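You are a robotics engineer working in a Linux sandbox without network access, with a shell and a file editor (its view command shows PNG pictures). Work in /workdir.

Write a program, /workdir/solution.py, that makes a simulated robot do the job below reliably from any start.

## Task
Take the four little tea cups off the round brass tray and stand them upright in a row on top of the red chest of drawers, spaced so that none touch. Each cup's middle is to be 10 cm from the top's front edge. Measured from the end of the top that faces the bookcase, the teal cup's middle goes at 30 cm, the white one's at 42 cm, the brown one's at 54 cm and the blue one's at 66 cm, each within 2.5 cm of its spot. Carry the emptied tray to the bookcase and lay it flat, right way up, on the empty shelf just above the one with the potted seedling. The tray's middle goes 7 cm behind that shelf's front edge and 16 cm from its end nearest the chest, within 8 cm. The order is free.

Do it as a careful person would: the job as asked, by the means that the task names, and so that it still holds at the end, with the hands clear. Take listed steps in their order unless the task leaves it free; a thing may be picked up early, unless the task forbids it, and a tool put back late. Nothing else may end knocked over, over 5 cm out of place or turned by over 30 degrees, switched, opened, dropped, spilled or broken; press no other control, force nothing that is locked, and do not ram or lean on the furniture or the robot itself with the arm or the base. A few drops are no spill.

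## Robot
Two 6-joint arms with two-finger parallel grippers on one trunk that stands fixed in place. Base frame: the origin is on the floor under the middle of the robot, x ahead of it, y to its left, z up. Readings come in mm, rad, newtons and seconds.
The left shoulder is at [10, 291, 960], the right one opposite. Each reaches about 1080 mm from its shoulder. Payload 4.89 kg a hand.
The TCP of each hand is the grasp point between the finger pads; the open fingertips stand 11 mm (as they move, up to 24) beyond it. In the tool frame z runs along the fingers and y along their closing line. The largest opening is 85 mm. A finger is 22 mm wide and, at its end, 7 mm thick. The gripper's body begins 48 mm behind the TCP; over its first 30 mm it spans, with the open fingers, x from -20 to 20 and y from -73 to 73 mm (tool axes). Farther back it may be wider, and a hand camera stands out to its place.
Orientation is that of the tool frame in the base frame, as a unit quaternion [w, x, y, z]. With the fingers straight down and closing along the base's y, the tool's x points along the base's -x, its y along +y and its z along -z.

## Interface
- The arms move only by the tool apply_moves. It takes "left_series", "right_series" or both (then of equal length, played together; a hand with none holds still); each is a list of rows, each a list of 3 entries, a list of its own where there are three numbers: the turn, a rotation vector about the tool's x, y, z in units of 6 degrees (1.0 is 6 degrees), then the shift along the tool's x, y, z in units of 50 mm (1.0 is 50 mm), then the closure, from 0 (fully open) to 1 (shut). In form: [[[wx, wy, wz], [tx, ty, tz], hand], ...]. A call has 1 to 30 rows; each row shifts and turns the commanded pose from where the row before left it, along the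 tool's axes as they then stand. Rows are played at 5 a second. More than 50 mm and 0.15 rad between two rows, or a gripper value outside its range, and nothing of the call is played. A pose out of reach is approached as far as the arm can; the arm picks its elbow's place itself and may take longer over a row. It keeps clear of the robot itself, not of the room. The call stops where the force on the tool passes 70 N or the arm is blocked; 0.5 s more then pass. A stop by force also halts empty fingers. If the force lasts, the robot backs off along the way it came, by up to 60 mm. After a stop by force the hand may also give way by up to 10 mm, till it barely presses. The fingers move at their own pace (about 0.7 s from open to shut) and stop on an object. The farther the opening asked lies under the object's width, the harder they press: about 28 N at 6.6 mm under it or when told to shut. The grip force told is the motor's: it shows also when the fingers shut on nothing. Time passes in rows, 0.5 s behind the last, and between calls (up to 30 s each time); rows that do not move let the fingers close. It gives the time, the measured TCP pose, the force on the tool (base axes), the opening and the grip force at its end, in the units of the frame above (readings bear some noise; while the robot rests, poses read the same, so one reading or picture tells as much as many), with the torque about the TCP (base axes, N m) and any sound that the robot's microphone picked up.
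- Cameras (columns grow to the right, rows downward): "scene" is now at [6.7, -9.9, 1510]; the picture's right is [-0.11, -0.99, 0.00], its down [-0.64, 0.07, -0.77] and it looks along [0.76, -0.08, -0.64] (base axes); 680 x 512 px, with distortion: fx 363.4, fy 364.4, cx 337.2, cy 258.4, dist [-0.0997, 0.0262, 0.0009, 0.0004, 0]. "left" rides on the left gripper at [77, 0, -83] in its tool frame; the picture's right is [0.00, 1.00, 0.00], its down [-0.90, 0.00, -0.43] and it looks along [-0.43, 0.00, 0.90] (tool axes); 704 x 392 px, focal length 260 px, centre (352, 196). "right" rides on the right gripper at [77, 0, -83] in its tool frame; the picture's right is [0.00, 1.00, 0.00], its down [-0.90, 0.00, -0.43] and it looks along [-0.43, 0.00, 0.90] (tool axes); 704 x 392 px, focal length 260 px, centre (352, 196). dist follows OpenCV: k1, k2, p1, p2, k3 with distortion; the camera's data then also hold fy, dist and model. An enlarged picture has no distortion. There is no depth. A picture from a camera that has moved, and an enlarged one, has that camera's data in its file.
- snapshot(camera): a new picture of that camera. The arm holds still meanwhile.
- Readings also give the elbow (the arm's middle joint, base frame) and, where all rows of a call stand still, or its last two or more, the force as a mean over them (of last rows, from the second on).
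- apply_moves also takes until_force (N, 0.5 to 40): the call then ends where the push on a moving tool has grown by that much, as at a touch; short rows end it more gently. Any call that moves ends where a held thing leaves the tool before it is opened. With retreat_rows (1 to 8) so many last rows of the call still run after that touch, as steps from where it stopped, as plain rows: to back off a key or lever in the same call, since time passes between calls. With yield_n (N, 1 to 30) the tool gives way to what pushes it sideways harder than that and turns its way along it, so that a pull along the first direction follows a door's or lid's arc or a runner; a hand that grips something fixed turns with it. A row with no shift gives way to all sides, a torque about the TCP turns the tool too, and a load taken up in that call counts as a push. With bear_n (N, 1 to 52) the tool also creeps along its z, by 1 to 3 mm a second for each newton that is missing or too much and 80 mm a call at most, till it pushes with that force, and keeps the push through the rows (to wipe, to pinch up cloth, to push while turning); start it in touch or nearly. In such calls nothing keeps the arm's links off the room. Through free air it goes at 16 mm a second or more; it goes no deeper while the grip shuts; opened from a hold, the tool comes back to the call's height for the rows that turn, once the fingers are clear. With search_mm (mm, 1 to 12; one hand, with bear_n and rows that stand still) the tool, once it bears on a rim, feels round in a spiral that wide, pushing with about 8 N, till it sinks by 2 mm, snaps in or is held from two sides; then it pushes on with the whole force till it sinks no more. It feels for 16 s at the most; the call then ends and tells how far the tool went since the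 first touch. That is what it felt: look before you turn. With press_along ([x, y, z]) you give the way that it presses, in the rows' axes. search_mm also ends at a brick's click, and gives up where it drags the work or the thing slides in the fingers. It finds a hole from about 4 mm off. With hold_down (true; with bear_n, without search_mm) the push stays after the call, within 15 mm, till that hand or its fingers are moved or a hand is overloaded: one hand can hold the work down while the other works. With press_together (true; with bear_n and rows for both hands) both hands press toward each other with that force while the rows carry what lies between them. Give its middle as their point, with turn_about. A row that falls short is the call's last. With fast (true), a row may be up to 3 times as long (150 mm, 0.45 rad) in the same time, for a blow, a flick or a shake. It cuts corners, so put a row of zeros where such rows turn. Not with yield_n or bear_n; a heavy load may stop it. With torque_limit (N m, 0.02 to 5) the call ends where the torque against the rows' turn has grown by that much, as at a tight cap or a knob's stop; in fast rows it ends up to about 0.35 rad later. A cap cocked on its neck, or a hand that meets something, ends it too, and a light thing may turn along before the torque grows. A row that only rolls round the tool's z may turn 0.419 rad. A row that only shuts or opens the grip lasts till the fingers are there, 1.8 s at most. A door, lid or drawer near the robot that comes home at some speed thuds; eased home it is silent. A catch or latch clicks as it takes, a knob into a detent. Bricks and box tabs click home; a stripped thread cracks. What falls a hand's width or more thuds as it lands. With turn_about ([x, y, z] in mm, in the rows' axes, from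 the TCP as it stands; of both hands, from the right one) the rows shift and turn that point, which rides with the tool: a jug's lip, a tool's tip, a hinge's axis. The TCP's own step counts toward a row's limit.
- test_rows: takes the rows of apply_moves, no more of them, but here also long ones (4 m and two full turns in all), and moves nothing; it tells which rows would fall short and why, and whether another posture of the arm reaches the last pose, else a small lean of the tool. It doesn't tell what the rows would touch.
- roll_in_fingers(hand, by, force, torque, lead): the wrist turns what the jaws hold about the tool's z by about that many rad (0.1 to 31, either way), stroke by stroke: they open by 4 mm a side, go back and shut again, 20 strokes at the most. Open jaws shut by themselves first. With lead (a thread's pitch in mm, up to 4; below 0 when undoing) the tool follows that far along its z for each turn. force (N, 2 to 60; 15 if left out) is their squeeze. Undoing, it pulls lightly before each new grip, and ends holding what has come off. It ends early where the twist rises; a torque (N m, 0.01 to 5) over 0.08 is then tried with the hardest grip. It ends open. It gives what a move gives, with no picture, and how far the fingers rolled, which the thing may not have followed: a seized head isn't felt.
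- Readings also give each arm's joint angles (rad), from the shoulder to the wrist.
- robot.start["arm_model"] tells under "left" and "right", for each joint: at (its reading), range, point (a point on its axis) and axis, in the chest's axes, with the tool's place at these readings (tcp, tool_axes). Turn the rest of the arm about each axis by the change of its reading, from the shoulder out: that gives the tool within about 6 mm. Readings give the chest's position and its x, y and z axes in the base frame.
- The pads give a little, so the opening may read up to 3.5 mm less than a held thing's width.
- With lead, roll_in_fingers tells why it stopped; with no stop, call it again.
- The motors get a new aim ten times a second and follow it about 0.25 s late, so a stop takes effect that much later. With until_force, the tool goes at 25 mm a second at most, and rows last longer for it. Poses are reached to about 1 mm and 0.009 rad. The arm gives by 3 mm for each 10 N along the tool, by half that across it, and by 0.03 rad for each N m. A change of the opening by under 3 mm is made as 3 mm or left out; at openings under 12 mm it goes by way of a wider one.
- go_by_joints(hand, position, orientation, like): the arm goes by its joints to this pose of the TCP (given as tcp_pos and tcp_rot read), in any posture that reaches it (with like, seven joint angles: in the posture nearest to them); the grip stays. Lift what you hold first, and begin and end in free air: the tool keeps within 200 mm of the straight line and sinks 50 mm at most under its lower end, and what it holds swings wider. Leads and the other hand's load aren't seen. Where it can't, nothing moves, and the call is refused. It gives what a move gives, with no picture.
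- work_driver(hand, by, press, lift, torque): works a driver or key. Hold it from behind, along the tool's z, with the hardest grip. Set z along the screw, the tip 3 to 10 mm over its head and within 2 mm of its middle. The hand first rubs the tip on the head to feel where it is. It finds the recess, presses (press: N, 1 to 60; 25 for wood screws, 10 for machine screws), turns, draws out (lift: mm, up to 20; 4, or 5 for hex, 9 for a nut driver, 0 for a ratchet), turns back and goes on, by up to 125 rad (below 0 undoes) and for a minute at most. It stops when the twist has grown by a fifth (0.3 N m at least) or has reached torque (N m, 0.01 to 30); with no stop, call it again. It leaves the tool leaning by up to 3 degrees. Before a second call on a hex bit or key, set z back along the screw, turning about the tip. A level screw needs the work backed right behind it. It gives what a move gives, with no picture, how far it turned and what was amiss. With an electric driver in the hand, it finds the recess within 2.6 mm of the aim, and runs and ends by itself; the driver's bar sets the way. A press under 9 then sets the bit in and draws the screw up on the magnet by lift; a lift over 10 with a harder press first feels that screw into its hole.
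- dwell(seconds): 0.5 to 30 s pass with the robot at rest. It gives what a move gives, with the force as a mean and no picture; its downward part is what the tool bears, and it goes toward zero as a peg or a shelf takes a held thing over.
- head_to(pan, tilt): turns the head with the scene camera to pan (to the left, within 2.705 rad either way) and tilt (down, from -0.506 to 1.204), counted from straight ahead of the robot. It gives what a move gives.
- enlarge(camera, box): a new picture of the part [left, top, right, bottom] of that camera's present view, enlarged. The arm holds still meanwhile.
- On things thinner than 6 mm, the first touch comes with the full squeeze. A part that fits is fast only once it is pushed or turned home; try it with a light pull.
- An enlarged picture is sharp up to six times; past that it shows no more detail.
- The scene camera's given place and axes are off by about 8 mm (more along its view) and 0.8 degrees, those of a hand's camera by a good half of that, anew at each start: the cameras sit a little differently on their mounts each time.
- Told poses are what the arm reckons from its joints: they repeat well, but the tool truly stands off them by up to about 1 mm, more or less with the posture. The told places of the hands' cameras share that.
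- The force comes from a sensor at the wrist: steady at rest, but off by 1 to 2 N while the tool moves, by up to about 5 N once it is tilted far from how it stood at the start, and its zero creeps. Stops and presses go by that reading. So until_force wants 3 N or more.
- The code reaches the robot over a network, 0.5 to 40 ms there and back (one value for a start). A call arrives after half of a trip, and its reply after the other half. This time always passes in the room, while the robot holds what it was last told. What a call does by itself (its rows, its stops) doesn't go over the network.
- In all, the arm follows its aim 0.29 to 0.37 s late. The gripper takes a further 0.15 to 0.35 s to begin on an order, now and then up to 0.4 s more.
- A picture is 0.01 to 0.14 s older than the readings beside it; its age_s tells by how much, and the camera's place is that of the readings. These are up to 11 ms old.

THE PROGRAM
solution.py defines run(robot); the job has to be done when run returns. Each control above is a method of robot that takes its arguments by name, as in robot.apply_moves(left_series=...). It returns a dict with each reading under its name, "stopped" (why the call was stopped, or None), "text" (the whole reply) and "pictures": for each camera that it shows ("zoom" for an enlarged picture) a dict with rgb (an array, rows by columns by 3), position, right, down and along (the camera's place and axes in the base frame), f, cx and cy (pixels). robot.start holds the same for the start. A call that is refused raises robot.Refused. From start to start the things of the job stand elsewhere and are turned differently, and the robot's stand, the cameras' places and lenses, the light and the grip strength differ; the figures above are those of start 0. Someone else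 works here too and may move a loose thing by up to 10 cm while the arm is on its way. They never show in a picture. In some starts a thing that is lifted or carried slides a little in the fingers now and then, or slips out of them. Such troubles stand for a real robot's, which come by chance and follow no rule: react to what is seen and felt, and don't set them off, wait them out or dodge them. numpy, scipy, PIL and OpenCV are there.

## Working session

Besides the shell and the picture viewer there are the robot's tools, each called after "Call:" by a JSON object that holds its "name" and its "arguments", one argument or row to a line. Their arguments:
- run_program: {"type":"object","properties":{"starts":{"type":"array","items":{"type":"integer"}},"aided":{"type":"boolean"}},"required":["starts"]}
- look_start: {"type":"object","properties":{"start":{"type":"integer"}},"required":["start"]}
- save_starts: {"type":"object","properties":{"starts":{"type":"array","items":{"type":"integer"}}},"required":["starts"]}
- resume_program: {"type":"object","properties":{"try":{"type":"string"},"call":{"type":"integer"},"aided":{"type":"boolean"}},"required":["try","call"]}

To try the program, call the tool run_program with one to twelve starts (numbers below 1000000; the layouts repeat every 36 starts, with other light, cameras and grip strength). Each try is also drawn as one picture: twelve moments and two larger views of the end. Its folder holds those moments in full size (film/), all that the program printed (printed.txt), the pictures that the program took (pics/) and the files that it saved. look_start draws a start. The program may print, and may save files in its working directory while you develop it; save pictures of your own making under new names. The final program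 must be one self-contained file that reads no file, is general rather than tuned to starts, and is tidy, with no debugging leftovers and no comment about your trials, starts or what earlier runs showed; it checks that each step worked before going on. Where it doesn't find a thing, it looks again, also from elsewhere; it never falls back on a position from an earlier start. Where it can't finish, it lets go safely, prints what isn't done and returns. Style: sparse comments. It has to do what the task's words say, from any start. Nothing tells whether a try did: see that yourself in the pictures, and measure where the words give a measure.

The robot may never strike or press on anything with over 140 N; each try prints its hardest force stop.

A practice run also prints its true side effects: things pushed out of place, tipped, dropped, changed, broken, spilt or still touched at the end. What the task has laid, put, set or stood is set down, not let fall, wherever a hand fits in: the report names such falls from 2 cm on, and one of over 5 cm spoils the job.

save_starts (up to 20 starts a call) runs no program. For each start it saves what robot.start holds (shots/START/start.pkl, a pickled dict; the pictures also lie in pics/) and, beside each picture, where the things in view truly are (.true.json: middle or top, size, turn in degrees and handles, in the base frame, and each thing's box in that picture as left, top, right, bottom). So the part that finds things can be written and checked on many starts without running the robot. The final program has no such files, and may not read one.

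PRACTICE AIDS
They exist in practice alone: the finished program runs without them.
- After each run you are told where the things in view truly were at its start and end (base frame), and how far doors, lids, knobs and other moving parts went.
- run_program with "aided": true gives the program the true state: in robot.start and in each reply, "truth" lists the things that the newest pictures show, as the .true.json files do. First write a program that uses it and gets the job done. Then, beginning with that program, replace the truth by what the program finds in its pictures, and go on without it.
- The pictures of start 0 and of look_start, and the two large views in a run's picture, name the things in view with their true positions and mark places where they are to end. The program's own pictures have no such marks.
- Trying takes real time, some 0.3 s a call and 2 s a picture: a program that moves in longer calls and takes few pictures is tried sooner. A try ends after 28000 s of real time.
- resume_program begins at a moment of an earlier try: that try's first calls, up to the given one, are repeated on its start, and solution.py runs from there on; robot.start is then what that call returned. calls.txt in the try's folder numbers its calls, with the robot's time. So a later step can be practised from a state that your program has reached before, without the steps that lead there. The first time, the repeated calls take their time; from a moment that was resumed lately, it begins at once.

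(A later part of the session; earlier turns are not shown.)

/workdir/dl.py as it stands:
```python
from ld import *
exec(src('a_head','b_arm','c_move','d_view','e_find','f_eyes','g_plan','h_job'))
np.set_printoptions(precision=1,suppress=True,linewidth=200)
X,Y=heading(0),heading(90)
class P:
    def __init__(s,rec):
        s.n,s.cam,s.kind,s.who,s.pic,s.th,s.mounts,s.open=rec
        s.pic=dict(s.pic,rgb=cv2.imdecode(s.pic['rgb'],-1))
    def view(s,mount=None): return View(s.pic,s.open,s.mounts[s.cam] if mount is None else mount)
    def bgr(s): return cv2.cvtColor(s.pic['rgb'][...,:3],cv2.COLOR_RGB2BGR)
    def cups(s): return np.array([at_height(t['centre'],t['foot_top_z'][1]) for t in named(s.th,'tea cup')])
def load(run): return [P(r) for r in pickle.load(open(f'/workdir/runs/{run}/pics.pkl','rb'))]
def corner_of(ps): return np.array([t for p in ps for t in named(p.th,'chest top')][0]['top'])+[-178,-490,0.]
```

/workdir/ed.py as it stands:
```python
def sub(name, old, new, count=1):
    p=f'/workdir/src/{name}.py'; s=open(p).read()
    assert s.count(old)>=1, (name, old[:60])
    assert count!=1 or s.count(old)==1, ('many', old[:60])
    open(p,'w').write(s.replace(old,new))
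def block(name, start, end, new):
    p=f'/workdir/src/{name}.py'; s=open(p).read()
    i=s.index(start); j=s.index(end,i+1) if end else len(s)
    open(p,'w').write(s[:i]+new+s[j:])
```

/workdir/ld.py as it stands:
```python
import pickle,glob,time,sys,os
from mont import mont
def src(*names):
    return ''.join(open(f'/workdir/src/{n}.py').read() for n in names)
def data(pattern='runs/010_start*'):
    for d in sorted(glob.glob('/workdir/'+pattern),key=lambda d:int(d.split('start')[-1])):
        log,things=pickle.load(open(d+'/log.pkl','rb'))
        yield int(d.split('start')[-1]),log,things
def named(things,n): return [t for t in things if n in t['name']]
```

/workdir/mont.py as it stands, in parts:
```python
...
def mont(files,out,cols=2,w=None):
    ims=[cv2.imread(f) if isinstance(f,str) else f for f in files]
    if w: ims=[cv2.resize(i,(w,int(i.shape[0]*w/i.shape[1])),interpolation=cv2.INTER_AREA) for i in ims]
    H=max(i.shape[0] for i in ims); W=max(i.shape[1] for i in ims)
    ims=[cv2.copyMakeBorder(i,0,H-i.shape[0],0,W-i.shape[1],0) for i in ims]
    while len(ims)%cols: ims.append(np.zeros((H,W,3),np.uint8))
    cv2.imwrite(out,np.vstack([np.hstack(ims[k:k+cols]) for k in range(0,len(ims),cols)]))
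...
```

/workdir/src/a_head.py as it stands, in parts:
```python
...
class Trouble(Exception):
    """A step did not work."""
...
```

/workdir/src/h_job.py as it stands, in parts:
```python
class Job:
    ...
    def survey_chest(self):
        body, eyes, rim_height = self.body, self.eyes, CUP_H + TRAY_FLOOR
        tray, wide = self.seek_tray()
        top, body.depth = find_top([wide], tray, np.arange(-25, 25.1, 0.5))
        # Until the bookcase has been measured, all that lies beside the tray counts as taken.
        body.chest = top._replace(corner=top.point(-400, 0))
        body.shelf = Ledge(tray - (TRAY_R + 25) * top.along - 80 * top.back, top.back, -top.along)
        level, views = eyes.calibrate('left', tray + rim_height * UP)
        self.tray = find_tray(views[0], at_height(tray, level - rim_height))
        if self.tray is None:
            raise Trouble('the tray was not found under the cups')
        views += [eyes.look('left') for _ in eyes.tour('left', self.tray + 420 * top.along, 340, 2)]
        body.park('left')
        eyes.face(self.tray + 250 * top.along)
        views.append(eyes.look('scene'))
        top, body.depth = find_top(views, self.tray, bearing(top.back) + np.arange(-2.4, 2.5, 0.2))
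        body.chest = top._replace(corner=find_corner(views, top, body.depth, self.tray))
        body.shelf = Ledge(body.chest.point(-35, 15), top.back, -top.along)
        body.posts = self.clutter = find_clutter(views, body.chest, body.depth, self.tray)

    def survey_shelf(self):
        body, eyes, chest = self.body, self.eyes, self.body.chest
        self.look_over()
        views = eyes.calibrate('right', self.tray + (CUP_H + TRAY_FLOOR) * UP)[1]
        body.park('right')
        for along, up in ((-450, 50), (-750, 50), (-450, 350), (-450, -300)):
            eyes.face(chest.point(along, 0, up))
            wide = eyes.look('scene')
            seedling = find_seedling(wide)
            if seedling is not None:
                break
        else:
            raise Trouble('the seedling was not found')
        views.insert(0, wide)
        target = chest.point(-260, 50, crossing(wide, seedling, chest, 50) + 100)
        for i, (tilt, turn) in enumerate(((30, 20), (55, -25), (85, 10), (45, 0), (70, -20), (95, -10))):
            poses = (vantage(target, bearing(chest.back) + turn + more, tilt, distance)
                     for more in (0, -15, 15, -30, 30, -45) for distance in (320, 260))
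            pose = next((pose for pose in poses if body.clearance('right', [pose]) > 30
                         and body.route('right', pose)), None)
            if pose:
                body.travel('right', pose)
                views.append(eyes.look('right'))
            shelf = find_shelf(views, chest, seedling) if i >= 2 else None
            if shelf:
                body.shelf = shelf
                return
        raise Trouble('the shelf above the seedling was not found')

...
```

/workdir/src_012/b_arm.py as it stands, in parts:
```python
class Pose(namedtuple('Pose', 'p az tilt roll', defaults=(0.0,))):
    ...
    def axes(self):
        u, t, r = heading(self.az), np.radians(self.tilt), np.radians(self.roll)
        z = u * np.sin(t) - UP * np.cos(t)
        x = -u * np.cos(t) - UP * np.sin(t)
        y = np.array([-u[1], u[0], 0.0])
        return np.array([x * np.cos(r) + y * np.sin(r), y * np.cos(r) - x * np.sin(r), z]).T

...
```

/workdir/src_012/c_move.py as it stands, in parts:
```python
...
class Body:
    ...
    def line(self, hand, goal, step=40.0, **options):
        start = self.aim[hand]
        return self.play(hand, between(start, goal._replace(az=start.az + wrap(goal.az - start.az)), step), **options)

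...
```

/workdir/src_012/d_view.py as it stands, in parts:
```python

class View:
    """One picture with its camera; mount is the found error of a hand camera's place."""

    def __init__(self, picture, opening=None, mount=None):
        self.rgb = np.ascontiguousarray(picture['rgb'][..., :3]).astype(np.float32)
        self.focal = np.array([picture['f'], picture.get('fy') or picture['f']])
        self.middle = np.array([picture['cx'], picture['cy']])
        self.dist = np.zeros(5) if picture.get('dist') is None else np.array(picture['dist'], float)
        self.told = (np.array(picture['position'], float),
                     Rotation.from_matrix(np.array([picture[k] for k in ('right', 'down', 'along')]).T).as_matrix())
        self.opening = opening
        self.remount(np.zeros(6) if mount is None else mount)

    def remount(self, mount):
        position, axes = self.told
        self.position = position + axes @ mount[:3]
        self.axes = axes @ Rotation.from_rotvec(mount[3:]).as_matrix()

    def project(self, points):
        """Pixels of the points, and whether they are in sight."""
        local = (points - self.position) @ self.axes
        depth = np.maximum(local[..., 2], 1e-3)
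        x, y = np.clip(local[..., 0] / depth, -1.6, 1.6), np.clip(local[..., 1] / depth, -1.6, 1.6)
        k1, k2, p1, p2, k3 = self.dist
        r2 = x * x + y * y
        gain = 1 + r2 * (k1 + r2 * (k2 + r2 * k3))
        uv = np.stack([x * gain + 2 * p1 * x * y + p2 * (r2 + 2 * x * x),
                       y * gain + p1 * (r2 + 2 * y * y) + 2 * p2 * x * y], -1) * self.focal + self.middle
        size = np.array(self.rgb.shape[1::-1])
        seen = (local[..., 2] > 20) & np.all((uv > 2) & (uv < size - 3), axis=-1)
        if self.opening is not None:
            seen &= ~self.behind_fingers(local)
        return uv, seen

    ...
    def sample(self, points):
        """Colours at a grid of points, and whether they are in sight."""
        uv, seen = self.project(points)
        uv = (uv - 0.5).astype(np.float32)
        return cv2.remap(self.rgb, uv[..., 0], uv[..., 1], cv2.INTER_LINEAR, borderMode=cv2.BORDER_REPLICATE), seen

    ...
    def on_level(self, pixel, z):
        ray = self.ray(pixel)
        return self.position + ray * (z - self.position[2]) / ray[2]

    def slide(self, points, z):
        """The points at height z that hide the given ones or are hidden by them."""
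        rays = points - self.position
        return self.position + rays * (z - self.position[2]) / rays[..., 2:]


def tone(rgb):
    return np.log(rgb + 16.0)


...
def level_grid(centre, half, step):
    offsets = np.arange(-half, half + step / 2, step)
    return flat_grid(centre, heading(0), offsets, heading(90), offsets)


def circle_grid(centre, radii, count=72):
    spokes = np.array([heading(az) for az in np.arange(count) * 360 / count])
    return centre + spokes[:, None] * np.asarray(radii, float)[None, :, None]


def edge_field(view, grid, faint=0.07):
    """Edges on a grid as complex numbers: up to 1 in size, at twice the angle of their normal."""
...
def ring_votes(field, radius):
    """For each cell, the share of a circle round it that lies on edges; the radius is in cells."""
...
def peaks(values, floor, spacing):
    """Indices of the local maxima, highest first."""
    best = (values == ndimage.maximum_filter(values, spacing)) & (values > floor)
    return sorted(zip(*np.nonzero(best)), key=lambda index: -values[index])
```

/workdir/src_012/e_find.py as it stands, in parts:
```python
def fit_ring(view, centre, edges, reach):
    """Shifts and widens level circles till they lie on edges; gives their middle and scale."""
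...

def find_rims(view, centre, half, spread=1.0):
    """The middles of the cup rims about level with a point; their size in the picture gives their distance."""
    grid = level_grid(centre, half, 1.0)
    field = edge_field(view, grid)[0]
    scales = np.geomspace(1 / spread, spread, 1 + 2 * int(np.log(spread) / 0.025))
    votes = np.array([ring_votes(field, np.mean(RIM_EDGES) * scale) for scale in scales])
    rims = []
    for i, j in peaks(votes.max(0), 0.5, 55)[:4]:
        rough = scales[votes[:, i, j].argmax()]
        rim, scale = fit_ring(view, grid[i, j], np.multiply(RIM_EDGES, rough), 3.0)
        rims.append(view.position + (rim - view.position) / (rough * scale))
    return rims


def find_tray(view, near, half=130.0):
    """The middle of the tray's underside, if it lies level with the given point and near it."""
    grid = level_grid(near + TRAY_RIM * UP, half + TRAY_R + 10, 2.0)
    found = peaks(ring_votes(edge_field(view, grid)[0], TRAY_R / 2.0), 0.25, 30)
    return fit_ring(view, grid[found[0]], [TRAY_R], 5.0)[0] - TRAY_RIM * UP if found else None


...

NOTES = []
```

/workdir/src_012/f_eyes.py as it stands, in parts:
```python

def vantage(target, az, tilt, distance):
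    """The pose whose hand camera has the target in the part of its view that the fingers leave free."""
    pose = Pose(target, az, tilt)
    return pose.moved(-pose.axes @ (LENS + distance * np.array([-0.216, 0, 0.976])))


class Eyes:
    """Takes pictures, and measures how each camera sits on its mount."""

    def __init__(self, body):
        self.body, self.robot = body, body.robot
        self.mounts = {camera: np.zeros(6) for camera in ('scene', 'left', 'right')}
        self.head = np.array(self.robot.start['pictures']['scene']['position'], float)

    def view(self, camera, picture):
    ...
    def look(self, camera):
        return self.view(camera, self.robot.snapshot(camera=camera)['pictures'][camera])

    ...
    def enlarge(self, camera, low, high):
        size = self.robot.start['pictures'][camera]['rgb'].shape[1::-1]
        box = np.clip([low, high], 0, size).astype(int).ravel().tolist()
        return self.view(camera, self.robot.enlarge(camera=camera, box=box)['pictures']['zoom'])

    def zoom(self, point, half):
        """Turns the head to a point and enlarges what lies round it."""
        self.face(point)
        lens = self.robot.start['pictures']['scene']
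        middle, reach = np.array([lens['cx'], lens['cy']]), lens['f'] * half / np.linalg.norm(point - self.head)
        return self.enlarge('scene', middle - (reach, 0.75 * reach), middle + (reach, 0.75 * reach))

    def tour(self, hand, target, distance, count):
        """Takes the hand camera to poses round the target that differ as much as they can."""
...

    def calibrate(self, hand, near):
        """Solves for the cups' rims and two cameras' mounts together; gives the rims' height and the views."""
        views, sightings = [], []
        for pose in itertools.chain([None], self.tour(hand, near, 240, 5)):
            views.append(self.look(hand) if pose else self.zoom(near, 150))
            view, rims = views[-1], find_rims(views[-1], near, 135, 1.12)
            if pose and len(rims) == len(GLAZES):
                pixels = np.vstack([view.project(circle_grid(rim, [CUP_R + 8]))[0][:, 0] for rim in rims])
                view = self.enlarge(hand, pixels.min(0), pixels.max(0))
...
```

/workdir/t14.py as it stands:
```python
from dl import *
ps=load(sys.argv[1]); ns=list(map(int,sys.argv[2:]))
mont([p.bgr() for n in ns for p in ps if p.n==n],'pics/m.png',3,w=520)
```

View /workdir/pics/m.png

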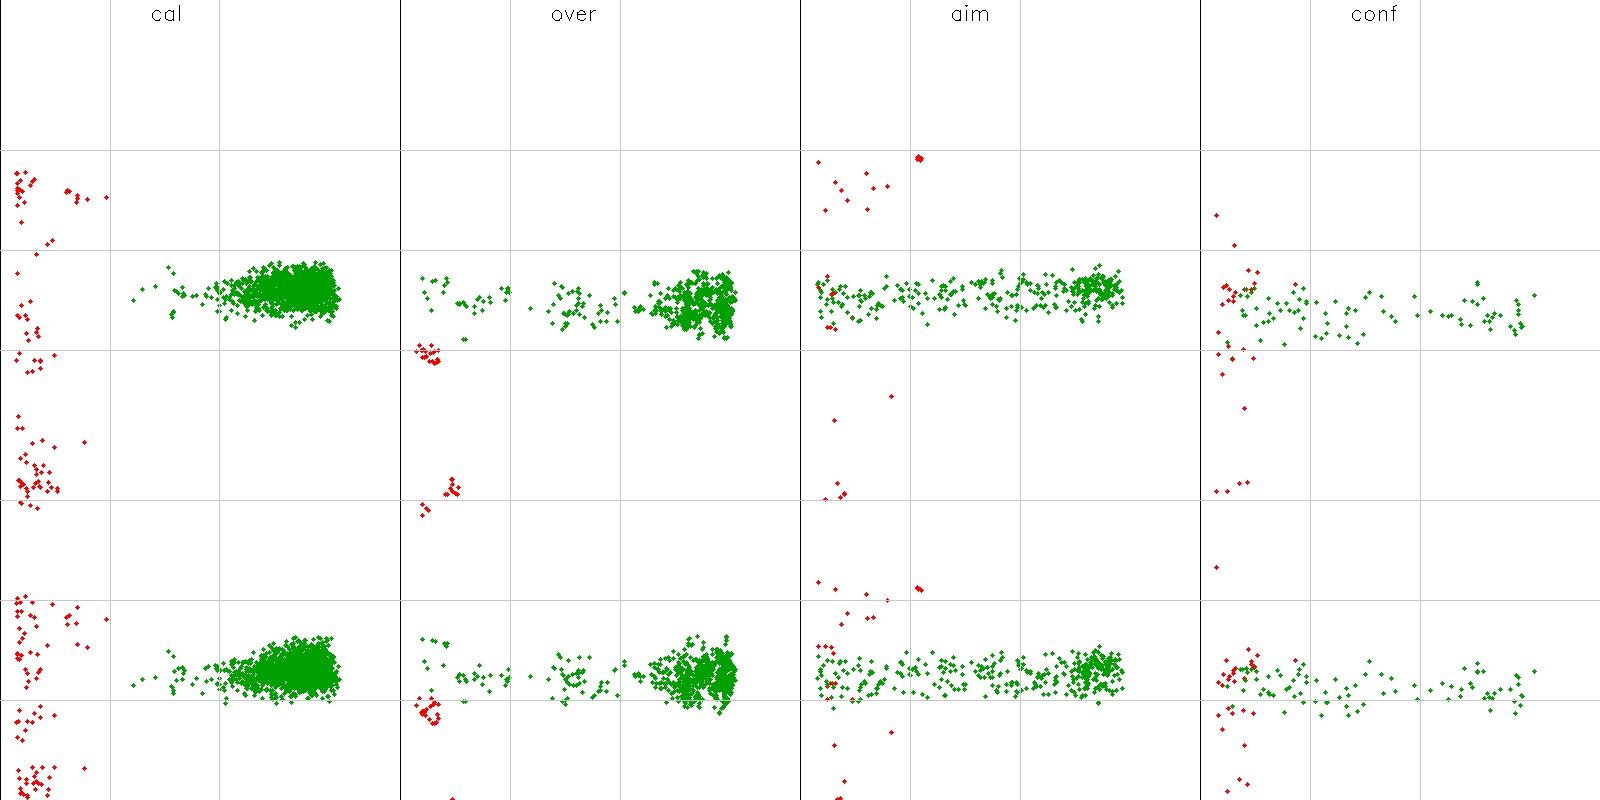

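```bash
cd /workdir && cat > e2.py <<'E'
from ed import *
block('e_find','def find_rims','def find_tray','''def is_cream(view, centre):
    red, green, blue = np.median(tone(view.sample(level_grid(centre, 15, 3.0))[0]), axis=(0, 1))
    return red - blue < 0.58 and red - green < 0.25


def find_rims(view, centre, half, spread=1.0):
    """The middles of the cup rims about level with a point; their size in the picture gives their distance."""
    grid = level_grid(centre, half, 1.0)
    field = edge_field(view, grid)[0]
    scales = np.geomspace(1 / spread, spread, 1 + 2 * int(np.log(spread) / 0.025))
    votes = np.array([ring_votes(field, np.mean(RIM_EDGES) * scale) for scale in scales])
    rims = []
    for i, j in [cell for cell in peaks(votes.max(0), 0.5, 55) if is_cream(view, grid[cell])][:4]:
        rough = scales[votes[:, i, j].argmax()]
        rim, scale = fit_ring(view, grid[i, j], np.multiply(RIM_EDGES, rough), 3.0)
        rims.append(view.position + (rim - view.position) / (rough * scale))
    return rims


''')
E
python e2.py; cat > t18.py <<'E'
from dl import *
for d in sorted(glob.glob('runs/01[1-3]_start*')):
    run=d[5:]; ps=load(run); last=ps[-1].mounts; e={'aim':[],'over':[]}
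    for p in ps:
        if not len(p.cups()) or 'confirm_neighbours' in p.who: continue
        v=p.view(last[p.cam]); cups=p.cups()
        if 'move_cup' in p.who:
            tcp=v.position-v.axes@LENS_AXES.T@LENS; c=min(cups,key=lambda c:gap(c,tcp))
            r=[v.slide(q,c[2]) for q in find_rims(v,c,45)]
            e['aim']+=[gap(q,c) for q in r] or [99]
        elif 'see_tray' in p.who and cups[:,2].min()>996:
            e['over']+=[min(gap(v.slide(q,998),c) for c in cups) for q in find_rims(v,cups.mean(0),130)]
    print(run,'aim',np.array(e['aim']),'over',np.array(e['over'][-4:]))
E
python t18.py; python t14.py 013_start27 4 7 8 11 14 17 20 65 69 71
```

```text
011_start0 aim [1.7 2.4 2.8 2.3 2.8 3.6 1.7 2.3] over []
011_start14 aim [1.9 1.8 0.9 1.2 2.1 2.1 2.1 1.9] over []
012_start11 aim [1.3 1.4 0.1 1.1 0.8 1.3 1.  1.3 0.6 0.4] over [2.8 1.5 2.5 2. ]
012_start15 aim [0.9 0.8 1.1 1.1 0.5 0.5 0.7 0.6] over [3.1 2.1 2.5 2.4]
012_start2 aim [1.3 1.  1.1 1.2 0.3 0.9 0.7 1.1] over [1.9 2.5 2.5 1.5]
012_start6 aim [0.5 0.4 1.  1.1 0.1 0.4 0.9 0.5] over [4.6 4.6 4.8 3. ]
013_start17 aim [0.1 1.1 1.5 0.5 1.5 2.1 0.4 1.3 0.5 1. ] over [5.4 2.5 3.2 4.6]
013_start18 aim [1.4 1.5 1.1 1.6 0.3 0.7 1.2 1.8] over [2.8 4.2 3.8 2.7]
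013_start19 aim [1.  0.7 1.6 1.8 0.7 1.1 1.5 2.3] over [3.6 2.5 3.6 2.4]
013_start20 aim [0.8 0.6 0.8 1.3 1.1 1.1 1.3 1.5 1.  1. ] over [1.6 1.2 2.2 1.1]
013_start21 aim [1.3 1.3 2.1 1.1 1.1 0.9 1.4 1.2 1.6] over [4.7 3.6 2.6 5.4]
013_start23 aim [] over [4.5 3.2 2.9 3.6]
013_start24 aim [1.6 1.3 1.7 1.6 0.6 0.3 1.  1.5] over [2.6 1.4 2.2 1.4]
013_start25 aim [0.7 1.1 1.7 1.3 1.9 1.5 2.  1.3] over [2.1 2.5 0.8 2.3]
013_start26 aim [0.9 1.3 1.2 2.6 1.4 2.5 2.  3.2 1.1 2.7 2.2 4. ] over [4.2 1.7 2.7 2.1]
013_start27 aim [ 3.3  4.9  2.6  4.   2.3 99.   1.8  3.1  1.8  4.6] over [2.5 2.  1.8 2.2]
013_start28 aim [0.8 0.2 2.  1.2 0.6 0.7 0.9 0.6] over [3.7 4.3 5.1 3.3]
013_start29 aim [1.8 1.3 1.  1.2 1.2 0.5 0.9] over [2.  2.2 2.6 2.6]
```

```bash
cd /workdir && cat > t19.py <<'E'
from dl import *
ps=load(sys.argv[1]); last=ps[-1].mounts; ims=[]
z=[p for p in ps if p.kind=='enlarge' and 'calibrate' in p.who and p.cam!='right'][:6]
for p in z:
    v=p.view(last[p.cam]); cups=p.cups(); im=p.bgr().copy()
    rims=find_rims(v,cups.mean(0),135,1.03)
    print(p.cam,im.shape,[ (v.slide(min(rims,key=lambda r:gap(r,c)),998)-c)[:2] for c in cups])
    for r in rims:
        for rad in RIM_EDGES:
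            for uv in v.project(circle_grid(r,[rad],24))[0][:,0]: cv2.circle(im,tuple((uv-0.5).round().astype(int)),1,(0,255,0),-1)
    ims.append(im)
mont(ims,'pics/m.png',2,w=704)
E
python t19.py 013_start27
```

```text
scene (513, 680, 3) [array([ 0.6, -1.5]), array([1., 1.]), array([-2.7, -0.4]), array([-2.5,  1.4])]
left (392, 704, 3) [array([ 1.8, -2.1]), array([1.2, 0.5]), array([-1.4, -1.8]), array([-1.9,  0.3])]
left (392, 704, 3) [array([ 3. , -1.2]), array([2.2, 1.2]), array([-0.7, -1.3]), array([-0.4,  1. ])]
left (392, 704, 3) [array([ 1.4, -1. ]), array([0.9, 1.6]), array([-1.1, -1.4]), array([-2.2,  1.2])]
left (392, 704, 3) [array([ 1.7, -2.4]), array([1.4, 0.1]), array([-1.3, -2.2]), array([-1.6, -0.1])]
left (392, 704, 3) [array([ 2.1, -1.6]), array([1.7, 1. ]), array([-1.2, -1.6]), array([-1.2,  0.9])]
```

View /workdir/pics/m.png

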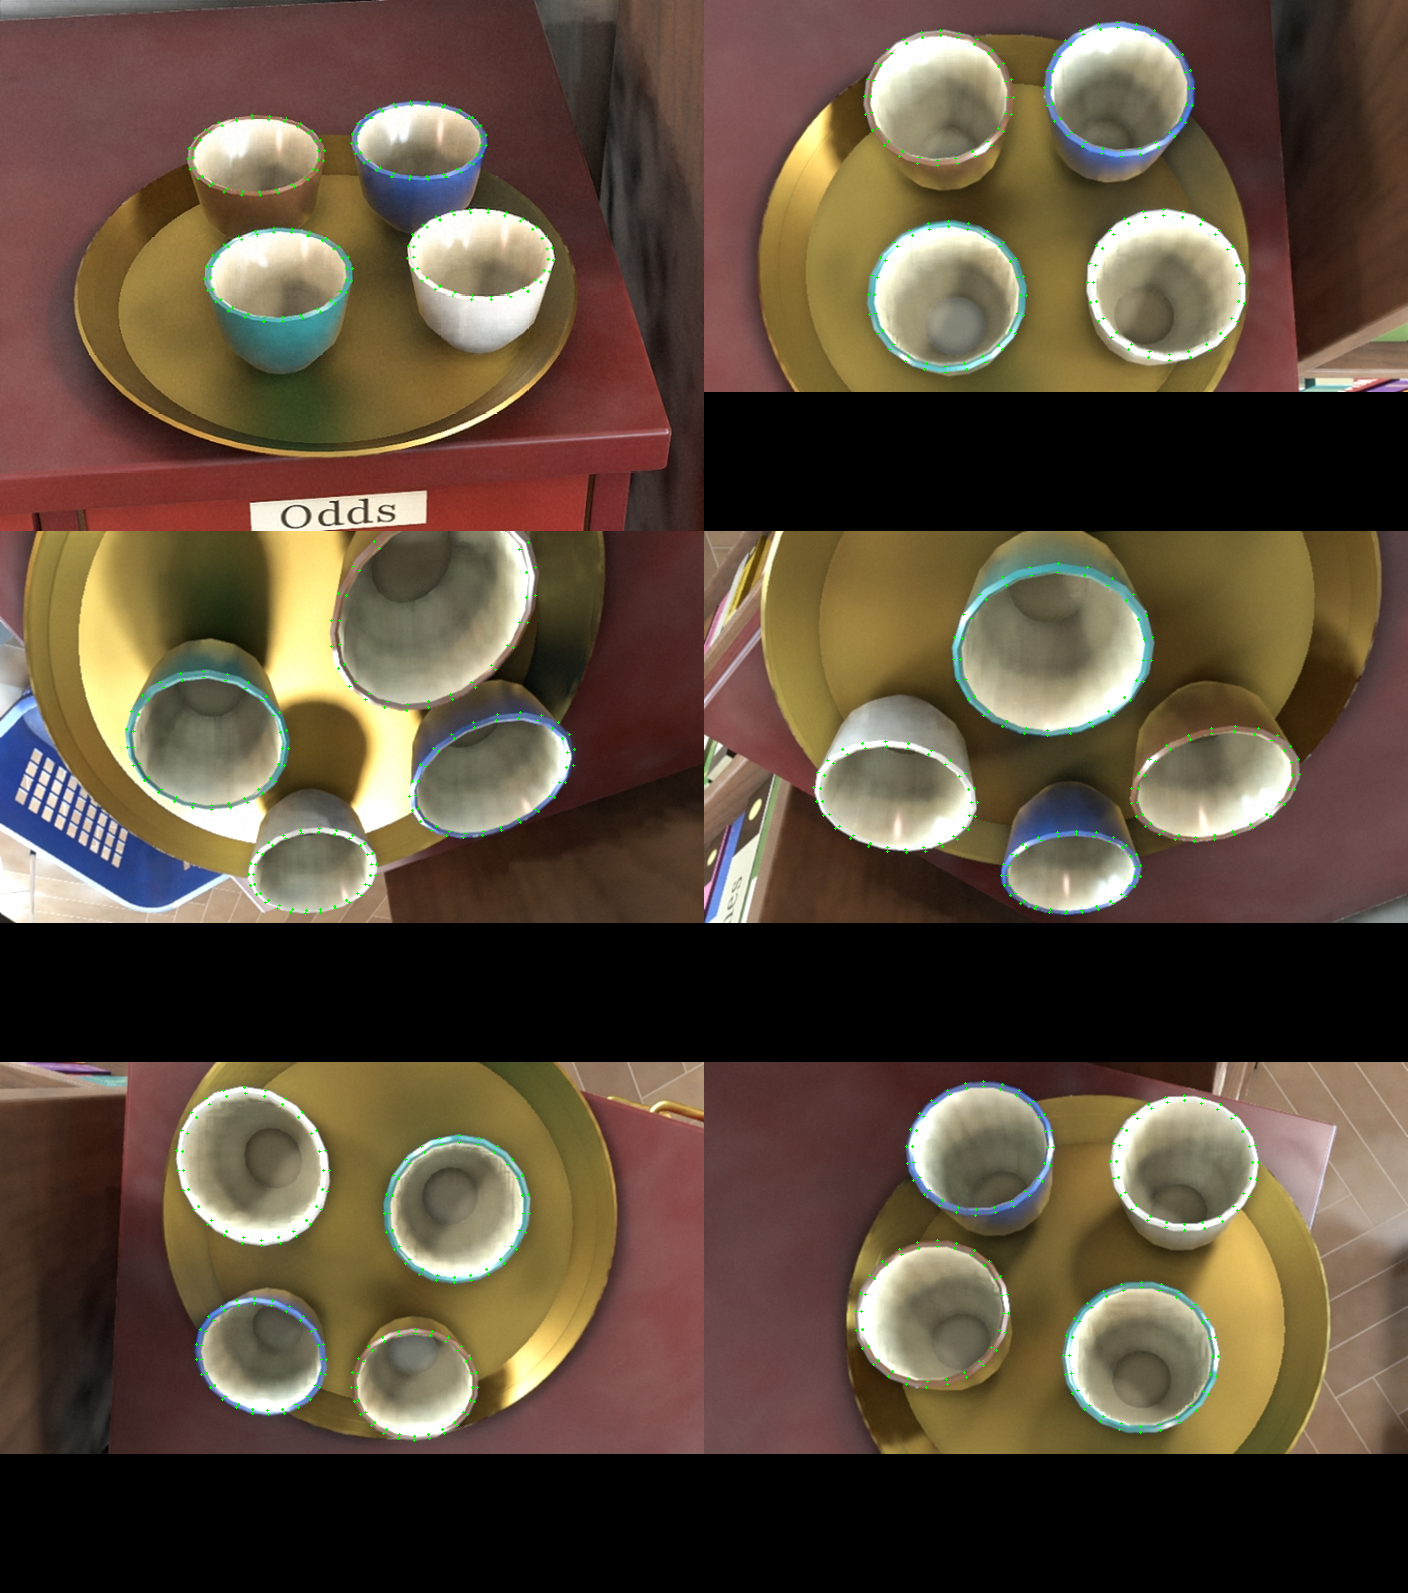

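```bash
cd /workdir && cat > t20.py <<'E'
from dl import *
# true mounts with a focal factor, from every picture with known cups
out={}
for d in sorted(glob.glob('runs/01[1-3]_start*')):
    run=d[5:]; ps=load(run); last=ps[-1].mounts; line=[run]
    for cam in ('scene','left','right'):
        obs=[]
        for p in ps:
            if p.cam!=cam or not len(p.cups()) or 'confirm_neighbours' in p.who or 'seek_tray' in p.who: continue
            if p.kind=='snapshot' and (cam=='scene' or 'move_cup' not in p.who): continue
            v=p.view(last[cam]); cups=p.cups()
            c=min(cups,key=lambda c:gap(c,v.on_level(v.middle,996)))
            if gap(c,v.on_level(v.middle,996))>200: continue
            for r in find_rims(v,c,140,1.06):
                t=min(cups,key=lambda c:gap(c,v.slide(r,996)))
                if gap(t,v.slide(r,t[2]))<12: obs.append((v,t,(r-v.position)@v.axes,'calibrate' in p.who))
        def res(x,rng=False):
            o=[];rr=[]
            for v,t,l,cal in obs:
                v.remount(x[:6]); m=(t-v.position)@v.axes
                o.append((m[:2]/m[2]*np.exp(x[6])-l[:2]/l[2])*m[2]); 
                if cal: rr.append(np.log(m[2]/l[2])-x[6])
            return np.array(rr) if rng else np.r_[np.ravel(o),x[:3]/20]
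        r=least_squares(res,np.zeros(7),x_scale='jac',loss='soft_l1')
        rr=res(r.x,True); out[run,cam]=r.x
        line.append('%s p%s r%s f%+.1f%% res%.1f size%+.1f±%.1f%%'%(cam[0],r.x[:3].round().astype(int),np.degrees(r.x[3:6]),100*r.x[6],r.fun.std(),100*rr.mean(),100*rr.std()))
    print(' | '.join(line[:3]))
pickle.dump(out,open('mounts2.pkl','wb'))
E
python t20.py
```

```text
011_start0 | s p[ 8 -3  0] r[ 0.6 -0.2 -0.1] f-1.5% res0.2 size+0.5±0.8% | l p[-3  0 15] r[0.6 0.1 0.3] f-4.0% res1.3 size+2.5±1.2%
011_start14 | s p[-3 -2  2] r[-0.5 -0.   0.7] f+0.6% res0.2 size+0.9±0.9% | l p[3 3 4] r[ 0.6 -0.1  0.1] f+1.1% res1.2 size+0.1±2.4%
012_start11 | s p[2 2 5] r[-0.5  0.4  0. ] f-1.7% res0.3 size+0.2±0.1% | l p[-5  1  5] r[ 0.1  0.5 -0.1] f-0.1% res0.4 size+0.3±0.4%
012_start15 | s p[ 0 -3  0] r[-0.1 -1.   0. ] f-0.3% res0.2 size+0.3±0.2% | l p[-1  3  9] r[0.1 0.1 0.4] f-0.5% res0.4 size+0.0±0.4%
012_start2 | s p[ 0 -4  0] r[-0.5 -0.5 -0.3] f-1.1% res0.1 size-0.2±0.1% | l p[ 0 -4 -6] r[-0.3  0.9  0.1] f-0.8% res0.4 size-0.0±0.7%
012_start6 | s p[-10   4  -1] r[ 0.2  0.3 -0.6] f-0.5% res0.3 size+0.8±1.0% | l p[-4  2  7] r[-0.5 -0.2 -0.1] f-2.1% res0.6 size+0.4±0.4%
013_start17 | s p[18  0 -2] r[ 0.2  0.  -1.1] f-1.7% res0.3 size+0.4±1.1% | l p[ 5 -5 14] r[-0.1  0.3 -0.2] f-0.4% res0.5 size+0.9±1.2%
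013_start18 | s p[-4 -2  0] r[ 0.4  0.5 -0.6] f-0.4% res0.2 size-0.1±0.1% | l p[ 4  0 -7] r[ 0.1 -0.5 -0.2] f+1.0% res0.6 size-0.3±0.3%
013_start19 | s p[-12  -8   3] r[-0.1  0.  -1.2] f-0.2% res0.3 size+0.3±0.1% | l p[-2  2  0] r[ 0.2 -0.1 -0.1] f-5.2% res0.6 size+0.8±0.7%
013_start20 | s p[-5 -5  7] r[ 0.4  0.  -0.5] f-0.1% res0.2 size-0.0±0.1% | l p[-3  2  5] r[ 0.1 -0.1 -0.2] f+0.6% res0.5 size-0.4±0.3%
013_start21 | s p[ 5 10  2] r[ 0.1  0.7 -0.2] f-1.0% res0.2 size-0.3±1.0% | l p[-1 -4  2] r[-0.2 -0.3 -0.4] f-0.7% res0.6 size-0.1±0.5%
013_start23 | s p[  1 -15   0] r[ 0.4 -0.  -0.4] f-2.2% res0.2 size+0.4±0.5% | l p[-2  3 -8] r[-0.1  0.4 -0.5] f-3.4% res0.7 size+0.7±0.8%
013_start24 | s p[-12   2  -1] r[-0.1 -0.4 -0.2] f-0.2% res0.3 size+0.3±0.1% | l p[ -1   0 -14] r[-0.3 -0.8  0.2] f+0.6% res0.9 size-0.2±0.4%
013_start25 | s p[-4 -8 -1] r[-0.7 -0.4  0.7] f+0.4% res0.3 size+0.8±1.2% | l p[-3  4  7] r[ 0.7  0.3 -0.8] f+1.3% res0.8 size-0.8±0.7%
013_start26 | s p[ 8 -5 -1] r[ 0.7 -0.3 -0.3] f-1.9% res0.2 size-0.0±0.1% | l p[0 3 1] r[0.3 0.4 0.3] f-0.7% res0.6 size+1.2±0.9%
013_start27 | s p[ 1 -7  3] r[-0.4 -0.3  0. ] f+3.0% res0.3 size+0.4±0.4% | l p[ 0 -3 12] r[-0.6  0.  -0.5] f-0.5% res0.8 size+0.5±0.6%
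013_start28 | s p[ 1 -2  3] r[-0.6 -0.7 -0.3] f-1.1% res0.2 size+0.1±0.1% | l p[ 3 -1 12] r[ 0.4 -0.2  0.6] f-1.6% res0.5 size+0.1±0.4%
013_start29 | s p[2 1 6] r[0.1 0.8 0.3] f+0.7% res0.3 size-0.4±0.1% | l p[-1  6 -5] r[-0.3 -0.3  0.2] f-0.5% res0.7 size-0.1±0.3%
```

```bash
cd /workdir && cat > t21.py <<'E'
from dl import *
for d in sorted(glob.glob('runs/013_start*'))[:12]:
    run=d[5:]; ps=load(run); last=ps[-1].mounts; line=[run]; cam='left'; obs=[]
    for p in ps:
        if p.cam!=cam or not len(p.cups()) or 'confirm_neighbours' in p.who or 'survey_chest' in p.who and 'calibrate' not in p.who: continue
        v=p.view(last[cam]); cups=p.cups()
        c=min(cups,key=lambda c:gap(c,v.on_level(v.middle,996)))
        if gap(c,v.on_level(v.middle,996))>200: continue
        for r in find_rims(v,c,140,1.06):
            t=min(cups,key=lambda c:gap(c,v.slide(r,996)))
            if gap(t,v.slide(r,t[2]))<12: obs.append((v,t,(r-v.position)@v.axes,p.kind=='snapshot','move_cup' in p.who))
    for name,free in (('f',[6]),('f k',[6,7]),('f k snap',[6,8]),('f c',[6,9,10])):
        def res(y):
            x=np.zeros(11); x[:6]=y[:6]; x[free]=y[6:]; o=[]
            for v,t,l,snap,_ in obs:
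                v.remount(x[:6]); m=(t-v.position)@v.axes; n=m[:2]/m[2]
                o.append((n*np.exp(x[6])*(1+(x[7]+x[8]*snap)*(n@n))+x[9:]-l[:2]/l[2])*m[2])
            return np.r_[np.ravel(o),x[:3]/20]
        r=least_squares(res,np.zeros(6+len(free)),x_scale='jac',loss='soft_l1')
        line.append('%s %s z%.0f %.2f'%(name,(100*r.x[6:]),r.x[2],np.abs(r.fun).mean()))
    print(' | '.join(line))
print({k:v for k,v in [p for p in ps if p.cam=='left' and p.kind=='enlarge'][0].pic.items() if k!='rgb'})
print({k:v for k,v in [p for p in ps if p.cam=='left' and p.kind=='snapshot'][0].pic.items() if k!='rgb'})
E
python t21.py
```

```text
013_start17 | f [-0.3] z14 0.49 | f k [-0.4 -1.7] z14 0.49 | f k snap [-0.3  0.4] z13 0.49 | f c [-0.5 -0.8 -0.7] z14 0.48
013_start18 | f [0.3] z-6 0.50 | f k [0.3 0.2] z-6 0.50 | f k snap [ 0.2 -1.9] z-5 0.49 | f c [ 0.4 -0.3  0.4] z-6 0.50
013_start19 | f [-6.] z2 0.58 | f k [-6.2 -4.9] z4 0.56 | f k snap [-6.1 -2.5] z2 0.57 | f c [-5.9  0.9  0.2] z1 0.57
013_start20 | f [0.8] z5 0.36 | f k [ 0.7 -0.3] z5 0.36 | f k snap [ 0.5 -0.5] z5 0.36 | f c [ 0.5 -0.4  1.1] z4 0.35
013_start21 | f [-0.7] z2 0.48 | f k [-0.6  0.3] z2 0.48 | f k snap [-0.7 -0. ] z2 0.48 | f c [-0.9  0.2  0.7] z2 0.47
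013_start23 | f [-2.4] z-10 0.59 | f k [-4.5 -6.9] z-3 0.57 | f k snap [-2.5 -1.1] z-10 0.59 | f c [-3.4 -0.9 -1.3] z-7 0.59
013_start24 | f [0.4] z-14 0.68 | f k [0.6 1.1] z-14 0.68 | f k snap [0.5 0. ] z-14 0.68 | f c [ 0.5 -1.2  0.2] z-14 0.68
013_start25 | f [1.3] z7 0.71 | f k [2.1 2.3] z4 0.70 | f k snap [1.9 1.2] z5 0.71 | f c [ 1.7 -0.7  0.4] z5 0.71
013_start26 | f [-0.5] z1 0.53 | f k [-0.6 -0.8] z1 0.53 | f k snap [-0.6 -0.8] z1 0.53 | f c [-0.1  0.3  0.9] z-0 0.52
013_start27 | f [-0.4] z12 0.54 | f k [-0.3  0.5] z11 0.54 | f k snap [-0.1  0.8] z11 0.54 | f c [-0.1 -0.8 -1.3] z12 0.53
013_start28 | f [-2.] z12 0.47 | f k [-2.6 -2.9] z15 0.45 | f k snap [-2.  -0.8] z13 0.47 | f c [-2.2 -0.4 -0.9] z13 0.46
013_start29 | f [-0.6] z-5 0.67 | f k [-1.1 -1.5] z-3 0.67 | f k snap [-0.9 -0.7] z-4 0.67 | f c [-0.4 -1.1 -0.6] z-5 0.65
{'position': array([ 623. , -131.6, 1227.1]), 'right': array([-0.3, -1. ,  0. ]), 'down': array([-1. ,  0.3, -0.2]), 'along': array([ 0.2, -0. , -1. ]), 'f': 596.4, 'cx': 347.4, 'cy': 318.6, 'age_s': 0.022}
{'position': array([ 623.3, -131.8, 1227. ]), 'right': array([-0.3, -1. ,  0. ]), 'down': array([-1. ,  0.3, -0.2]), 'along': array([ 0.2, -0. , -1. ]), 'f': 260.1, 'cx': 352.0, 'cy': 196.0, 'age_s': 0.039}
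```

```bash
cd /workdir && cat > e3.py <<'E'
from ed import *
block('d_view','class View:','    def project(','''class View:
    """One picture with its camera; mount is the error of the camera's told place, axes and focal length."""

    def __init__(self, picture, opening, mount):
        self.rgb = np.ascontiguousarray(picture['rgb'][..., :3]).astype(np.float32)
        self.middle = np.array([picture['cx'], picture['cy']])
        self.dist = np.zeros(5) if picture.get('dist') is None else np.array(picture['dist'], float)
        self.told = (np.array(picture['position'], float),
                     Rotation.from_matrix(np.array([picture[k] for k in ('right', 'down', 'along')]).T).as_matrix(),
                     np.array([picture['f'], picture.get('fy') or picture['f']]))
        self.opening = opening
        self.remount(mount)

    def remount(self, mount):
        position, axes, focal = self.told
        self.position = position + axes @ mount[:3]
        self.axes = axes @ Rotation.from_rotvec(mount[3:6]).as_matrix()
        self.focal = focal * np.exp(mount[6])

    def scale(self, points):
        """Pixels to a millimetre at the points."""
        return self.focal[0] / ((points - self.position) @ self.axes[:, 2])

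''')
sub('f_eyes','np.zeros(6) for camera','np.zeros(7) for camera')
sub('f_eyes','class Eyes:','''def fit_mounts(sightings, height_doubt):
    """From the rims as seen by the scene camera and then by a hand's: both mounts, and the rims' height."""
    first = sightings[0][1]
    level, seen = first[:, 2].mean(), []
    for view, rims in sightings:
        rims = rims[linear_sum_assignment(cdist(first - first.mean(0), rims - rims.mean(0)))[1]]
        seen.append((view, view.project(rims)[0], view.scale(rims)))


class Eyes:''')
block('f_eyes','def fit_mounts','class Eyes:','''def fit_mounts(sightings, level, doubt):
    """Solves for the scene camera's mount, a hand camera's and the level of the rims that they both saw."""
    first, seen = sightings[0][0].slide(sightings[0][1], level), []
    for view, rims in sightings:
        flat = view.slide(rims, level)
        rims = rims[linear_sum_assignment(cdist(first - first.mean(0), flat - flat.mean(0)))[1]]
        seen.append((view, view.project(rims)[0], view.scale(rims)))

    def unpack(x):
        return x[:14].reshape(2, 7) * MOUNT_DOUBTS, level + x[14] * doubt

    def misses(x):
        mounts, height = unpack(x)
        rims, errors = np.c_[x[15:].reshape(-1, 2), np.full(len(first), height)], []
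        for i, (view, pixels, scales) in enumerate(seen):
            view.remount(mounts[min(i, 1)])
            errors.append(np.c_[(view.project(rims)[0] - pixels) / scales[:, None] / 0.4,
                                np.log(view.scale(rims) / scales) / 0.008])
        return np.r_[np.ravel(errors), x[:15]]

    fit = least_squares(misses, np.r_[np.zeros(15), first[:, :2].ravel()], loss='soft_l1', f_scale=2)
    NOTES.append(fit.fun[:-15])
    if np.percentile(np.abs(fit.fun), 95) > 6:
        raise Trouble('the pictures of the cups do not agree')
    return unpack(fit.x)


''')
sub('f_eyes','NOTES = []\n','''NOTES = []
MOUNT_DOUBTS = np.array([[7, 7, 7, 0.01, 0.01, 0.01, 0.02], [4, 4, 8, 0.007, 0.007, 0.007, 0.02]])
''')
block('f_eyes','    def calibrate(',None,'''    def calibrate(self, hand, near, doubt):
        """Measures two cameras' mounts by the four cups near a point; gives the rims' level and the views."""
        views, sightings = [], []
        for pose in itertools.chain([None], self.tour(hand, near, 240, 5)):
            views.append(self.look(hand) if pose else self.zoom(near, 150))
            view, rims = views[-1], find_rims(views[-1], near, 150, 1.25)
            if pose and len(rims) == len(GLAZES):
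                pixels = np.vstack([view.project(circle_grid(rim, [CUP_R + 8]))[0][:, 0] for rim in rims])
                view = self.enlarge(hand, pixels.min(0), pixels.max(0))
                rims = find_rims(view, np.mean(rims, axis=0), 135, 1.03)
            if len(rims) == len(GLAZES):
                sightings.append((view, np.array(rims)))
        if len(sightings) < 4 or sightings[0][0] is not views[0]:
            raise Trouble(f'the {hand} camera did not see the cups from enough sides')
        (self.mounts['scene'], self.mounts[hand]), level = fit_mounts(sightings, near[2], doubt)
        for i, view in enumerate(views):
            view.remount(self.mounts[hand if i else 'scene'])
        return level, views
''')
sub('h_job',"eyes.calibrate('left', tray + rim_height * UP)","eyes.calibrate('left', tray + rim_height * UP, 25)")
sub('h_job',"self.tray + (CUP_H + TRAY_FLOOR) * UP)[1]","self.tray + (CUP_H + TRAY_FLOOR) * UP, 0.5)[1]")
E
python e3.py; python - <<'E'
import re
s=open('/workdir/dl.py').read()
s=s.replace("def view(s,mount=None): return View(s.pic,s.open,s.mounts[s.cam] if mount is None else mount)","def view(s,mount=None): return View(s.pic,s.open,np.r_[s.mounts[s.cam] if mount is None else mount,0][:7])")
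open('/workdir/dl.py','w').write(s)
E
cat > t22.py <<'E'
from dl import *
# recalibrate from the stored pictures, then measure the errors of aiming and of the overview
M={}
for d in sorted(glob.glob('runs/01[2-3]_start*')):
    run=d[5:]; ps=load(run); m={c:np.zeros(7) for c in ('scene','left','right')}; level,doubt=990,25; txt=''
    for hand,who in (('left','survey_chest'),('right','survey_shelf')):
        z=[p for p in ps if p.kind=='enlarge' and 'calibrate' in p.who and p.cam==hand]
        z=[[p for p in ps if p.cam=='scene' and 'calibrate' in p.who and p.n<z[0].n][-1]]+z
        s=[]
        for p in z:
            v=p.view(m[p.cam]); r=find_rims(v,p.cups().mean(0),150,1.12)
            if len(r)==4: s.append((v,np.array(r)))
        (m['scene'],m[hand]),level=fit_mounts(s,level,doubt); doubt=0.5
        txt+=' z%+.1f r%.1f'%(level-998,np.percentile(np.abs(NOTES[-1]),95))
        if hand=='left': zl=level-998
    M[run]=m,zl; e={'aim':[],'over':[]}
    for p in ps:
        if not len(p.cups()) or 'confirm_neighbours' in p.who: continue
        v=p.view(m[p.cam]); cups=p.cups()
        if 'move_cup' in p.who:
            tcp=v.position-v.axes@LENS_AXES.T@LENS; c=min(cups,key=lambda c:gap(c,tcp))
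            e['aim']+=[gap(v.slide(q,c[2]+zl),c) for q in find_rims(v,c,45)]
        elif 'look_over' in p.who and v.on_level(v.middle,975)[0]<1000:
            e['over']+=[min(gap(v.slide(q,c[2]+zl),c) for c in cups) for q in find_rims(v,v.on_level(v.middle,996),170)]
    print(run,txt,'f',np.array([100*m[c][6] for c in m]),'aim %.1f %.1f'%(np.mean(e['aim'] or [0]),max(e['aim'] or [0])),'over %.1f %.1f'%(np.mean(e['over']),max(e['over'])))
pickle.dump(M,open('mounts3.pkl','wb'))
E
python t22.py
```

```text
Traceback (most recent call last):
  File "/workdir/e3.py", line 65, in <module>
    sub('f_eyes','NOTES = []\n','''NOTES = []
    ~~~^^^^^^^^^^^^^^^^^^^^^^^^^^^^^^^^^^^^^^
  File "/workdir/ed.py", line 3, in sub
    assert s.count(old)>=1, (name, old[:60])
           ^^^^^^^^^^^^^^^
AssertionError: ('f_eyes', 'NOTES = []\n')
Traceback (most recent call last):
  File "/workdir/t22.py", line 13, in <module>
    (m['scene'],m[hand]),level=fit_mounts(s,level,doubt); doubt=0.5
                               ~~~~~~~~~~^^^^^^^^^^^^^^^
  File "<string>", line 612, in fit_mounts
  File "<string>", line 604, in misses
  File "<string>", line 601, in unpack
NameError: name 'MOUNT_DOUBTS' is not defined
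```

```bash
cd /workdir && grep -n "NOTES = " src/*.py; python - <<'E'
s=open('/workdir/e3.py').read()
i=s.index("block('f_eyes','    def calibrate(")
from ed import *
sub('f_eyes','\n\ndef vantage','''

# How far the scene camera and a hand's are likely to be off: in place, in axes (rad), in focal length (share).
MOUNT_DOUBTS = np.array([[7, 7, 7, 0.01, 0.01, 0.01, 0.02], [4, 4, 8, 0.007, 0.007, 0.007, 0.02]])


def vantage''')
exec(s[i:])
E
head -12 src/f_eyes.py; python t22.py
```

```text
src/e_find.py:165:NOTES = []


# How far the scene camera and a hand's are likely to be off: in place, in axes (rad), in focal length (share).
MOUNT_DOUBTS = np.array([[7, 7, 7, 0.01, 0.01, 0.01, 0.02], [4, 4, 8, 0.007, 0.007, 0.007, 0.02]])


def vantage(target, az, tilt, distance):
    """The pose whose hand camera has the target in the part of its view that the fingers leave free."""
    pose = Pose(target, az, tilt)
    return pose.moved(-pose.axes @ (LENS + distance * np.array([-0.216, 0, 0.976])))


012_start11  z-0.3 r0.6 z-1.6 r1.6 f [-0.4 -0.   1.4] aim 0.8 1.2 over 1.8 2.4
012_start15  z-0.1 r1.0 z-1.5 r1.1 f [0.3 1.8 0.1] aim 0.8 1.1 over 1.8 3.1
012_start2  z-0.4 r0.8 z-1.3 r1.0 f [-0.9  0.1  0. ] aim 1.5 1.9 over 0.4 0.5
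012_start6  z-0.2 r0.8 z-1.8 r1.0 f [-0.1  0.6  0.3] aim 0.9 1.4 over 3.9 4.4
013_start17  z+0.4 r1.9 z-1.8 r1.1 f [-1.4  1.1  0.5] aim 0.9 1.7 over 3.5 4.3
013_start18  z-0.7 r0.6 z-2.3 r0.6 f [-0.3  0.4 -0.3] aim 0.9 1.7 over 2.8 3.4
013_start19  z-0.6 r0.7 z-2.2 r1.0 f [ 0.6 -0.1  0.7] aim 0.9 1.3 over 2.0 3.3
013_start20  z+0.5 r0.6 z-1.1 r0.7 f [ 0.6 -0.1  0.5] aim 0.9 1.3 over 1.2 1.6
013_start21  z-0.2 r0.6 z-2.0 r1.4 f [-0.5  0.5  0.4] aim 1.0 2.1 over 4.1 4.9<string>:613: RuntimeWarning: invalid value encountered in log
numpy/_core/fromnumeric.py:3860: RuntimeWarning: Mean of empty slice.
  return _methods._mean(a, axis=axis, dtype=dtype,
numpy/_core/_methods.py:144: RuntimeWarning: invalid value encountered in scalar divide
  ret = ret.dtype.type(ret / rcount)
Traceback (most recent call last):
  File "/workdir/t22.py", line 25, in <module>
    print(run,txt,'f',np.array([100*m[c][6] for c in m]),'aim %.1f %.1f'%(np.mean(e['aim'] or [0]),max(e['aim'] or [0])),'over %.1f %.1f'%(np.mean(e['over']),max(e['over'])))
                                                                                                                                                              ~~~^^^^^^^^^^^
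ValueError: max() iterable argument is empty
```

```bash
cd /workdir && cat > t23.py <<'E'
from dl import *
ps=load('013_start23')
for hand in ('left','right'):
    z=[p for p in ps if p.kind=='enlarge' and 'calibrate' in p.who and p.cam==hand]
    z=[[p for p in ps if p.cam=='scene' and 'calibrate' in p.who and p.n<z[0].n][-1]]+z
    s=[]
    for p in z:
        v=p.view(np.zeros(7)); r=find_rims(v,p.cups().mean(0),150,1.12); print(p.n,np.array(r).round().tolist())
        if len(r)==4: s.append((v,np.array(r)))
    print(fit_mounts(s,990,25), NOTES[-1].std())
print([(p.n,p.who) for p in ps if 'look_over' in p.who])
E
python t23.py
```

```text
8 [[681.0, -137.0, 968.0], [700.0, -25.0, 967.0], [636.0, -63.0, 968.0], [732.0, -90.0, 984.0]]
11 [[691.0, -27.0, 985.0], [671.0, -138.0, 985.0], [744.0, -94.0, 987.0], [627.0, -65.0, 984.0]]
14 [[689.0, -35.0, 987.0], [671.0, -146.0, 989.0], [626.0, -73.0, 988.0], [743.0, -103.0, 988.0]]
17 [[682.0, -137.0, 987.0], [702.0, -25.0, 987.0], [639.0, -63.0, 986.0], [755.0, -93.0, 987.0]]
20 [[673.0, -138.0, 984.0], [745.0, -93.0, 989.0], [692.0, -26.0, 983.0], [628.0, -65.0, 983.0]]
23 [[676.0, -142.0, 984.0], [696.0, -31.0, 984.0], [749.0, -98.0, 985.0], [632.0, -69.0, 983.0]]
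(array([[  1.2, -14.9,  -3.6,   0. ,   0. ,  -0. ,  -0. ],
       [ -1.4,   2.9, -13.7,   0. ,   0. ,  -0. ,   0. ]]), np.float64(997.6603200113044)) 0.6547883916597064
35 [[681.0, -137.0, 967.0], [700.0, -25.0, 968.0], [637.0, -63.0, 968.0], [741.0, -91.0, 977.0]]
38 [[745.0, -87.0, 1003.0], [673.0, -131.0, 1003.0], [692.0, -20.0, 1001.0], [629.0, -58.0, 1001.0]]
41 [[674.0, -130.0, 1001.0], [693.0, -20.0, 1001.0], [746.0, -86.0, 1002.0], [630.0, -58.0, 999.0]]
44 [[750.0, -87.0, 1003.0], [678.0, -131.0, 1001.0], [697.0, -21.0, 1001.0], [633.0, -59.0, 998.0]]
47 [[690.0, -28.0, 1001.0], [670.0, -139.0, 1001.0], [740.0, -94.0, 1005.0], [627.0, -66.0, 1000.0]]
50 [[689.0, -23.0, 1000.0], [670.0, -131.0, 1003.0], [741.0, -87.0, 1005.0], [626.0, -63.0, 998.0]]
(array([[  0.6, -12.6,  -2.8,   0. ,  -0. ,  -0. ,  -0. ],
       [  4. ,   0.1,   3.4,   0. ,   0. ,  -0. ,   0. ]]), np.float64(996.3563657157828)) 0.7759621198443399
[]<string>:613: RuntimeWarning: invalid value encountered in log
```

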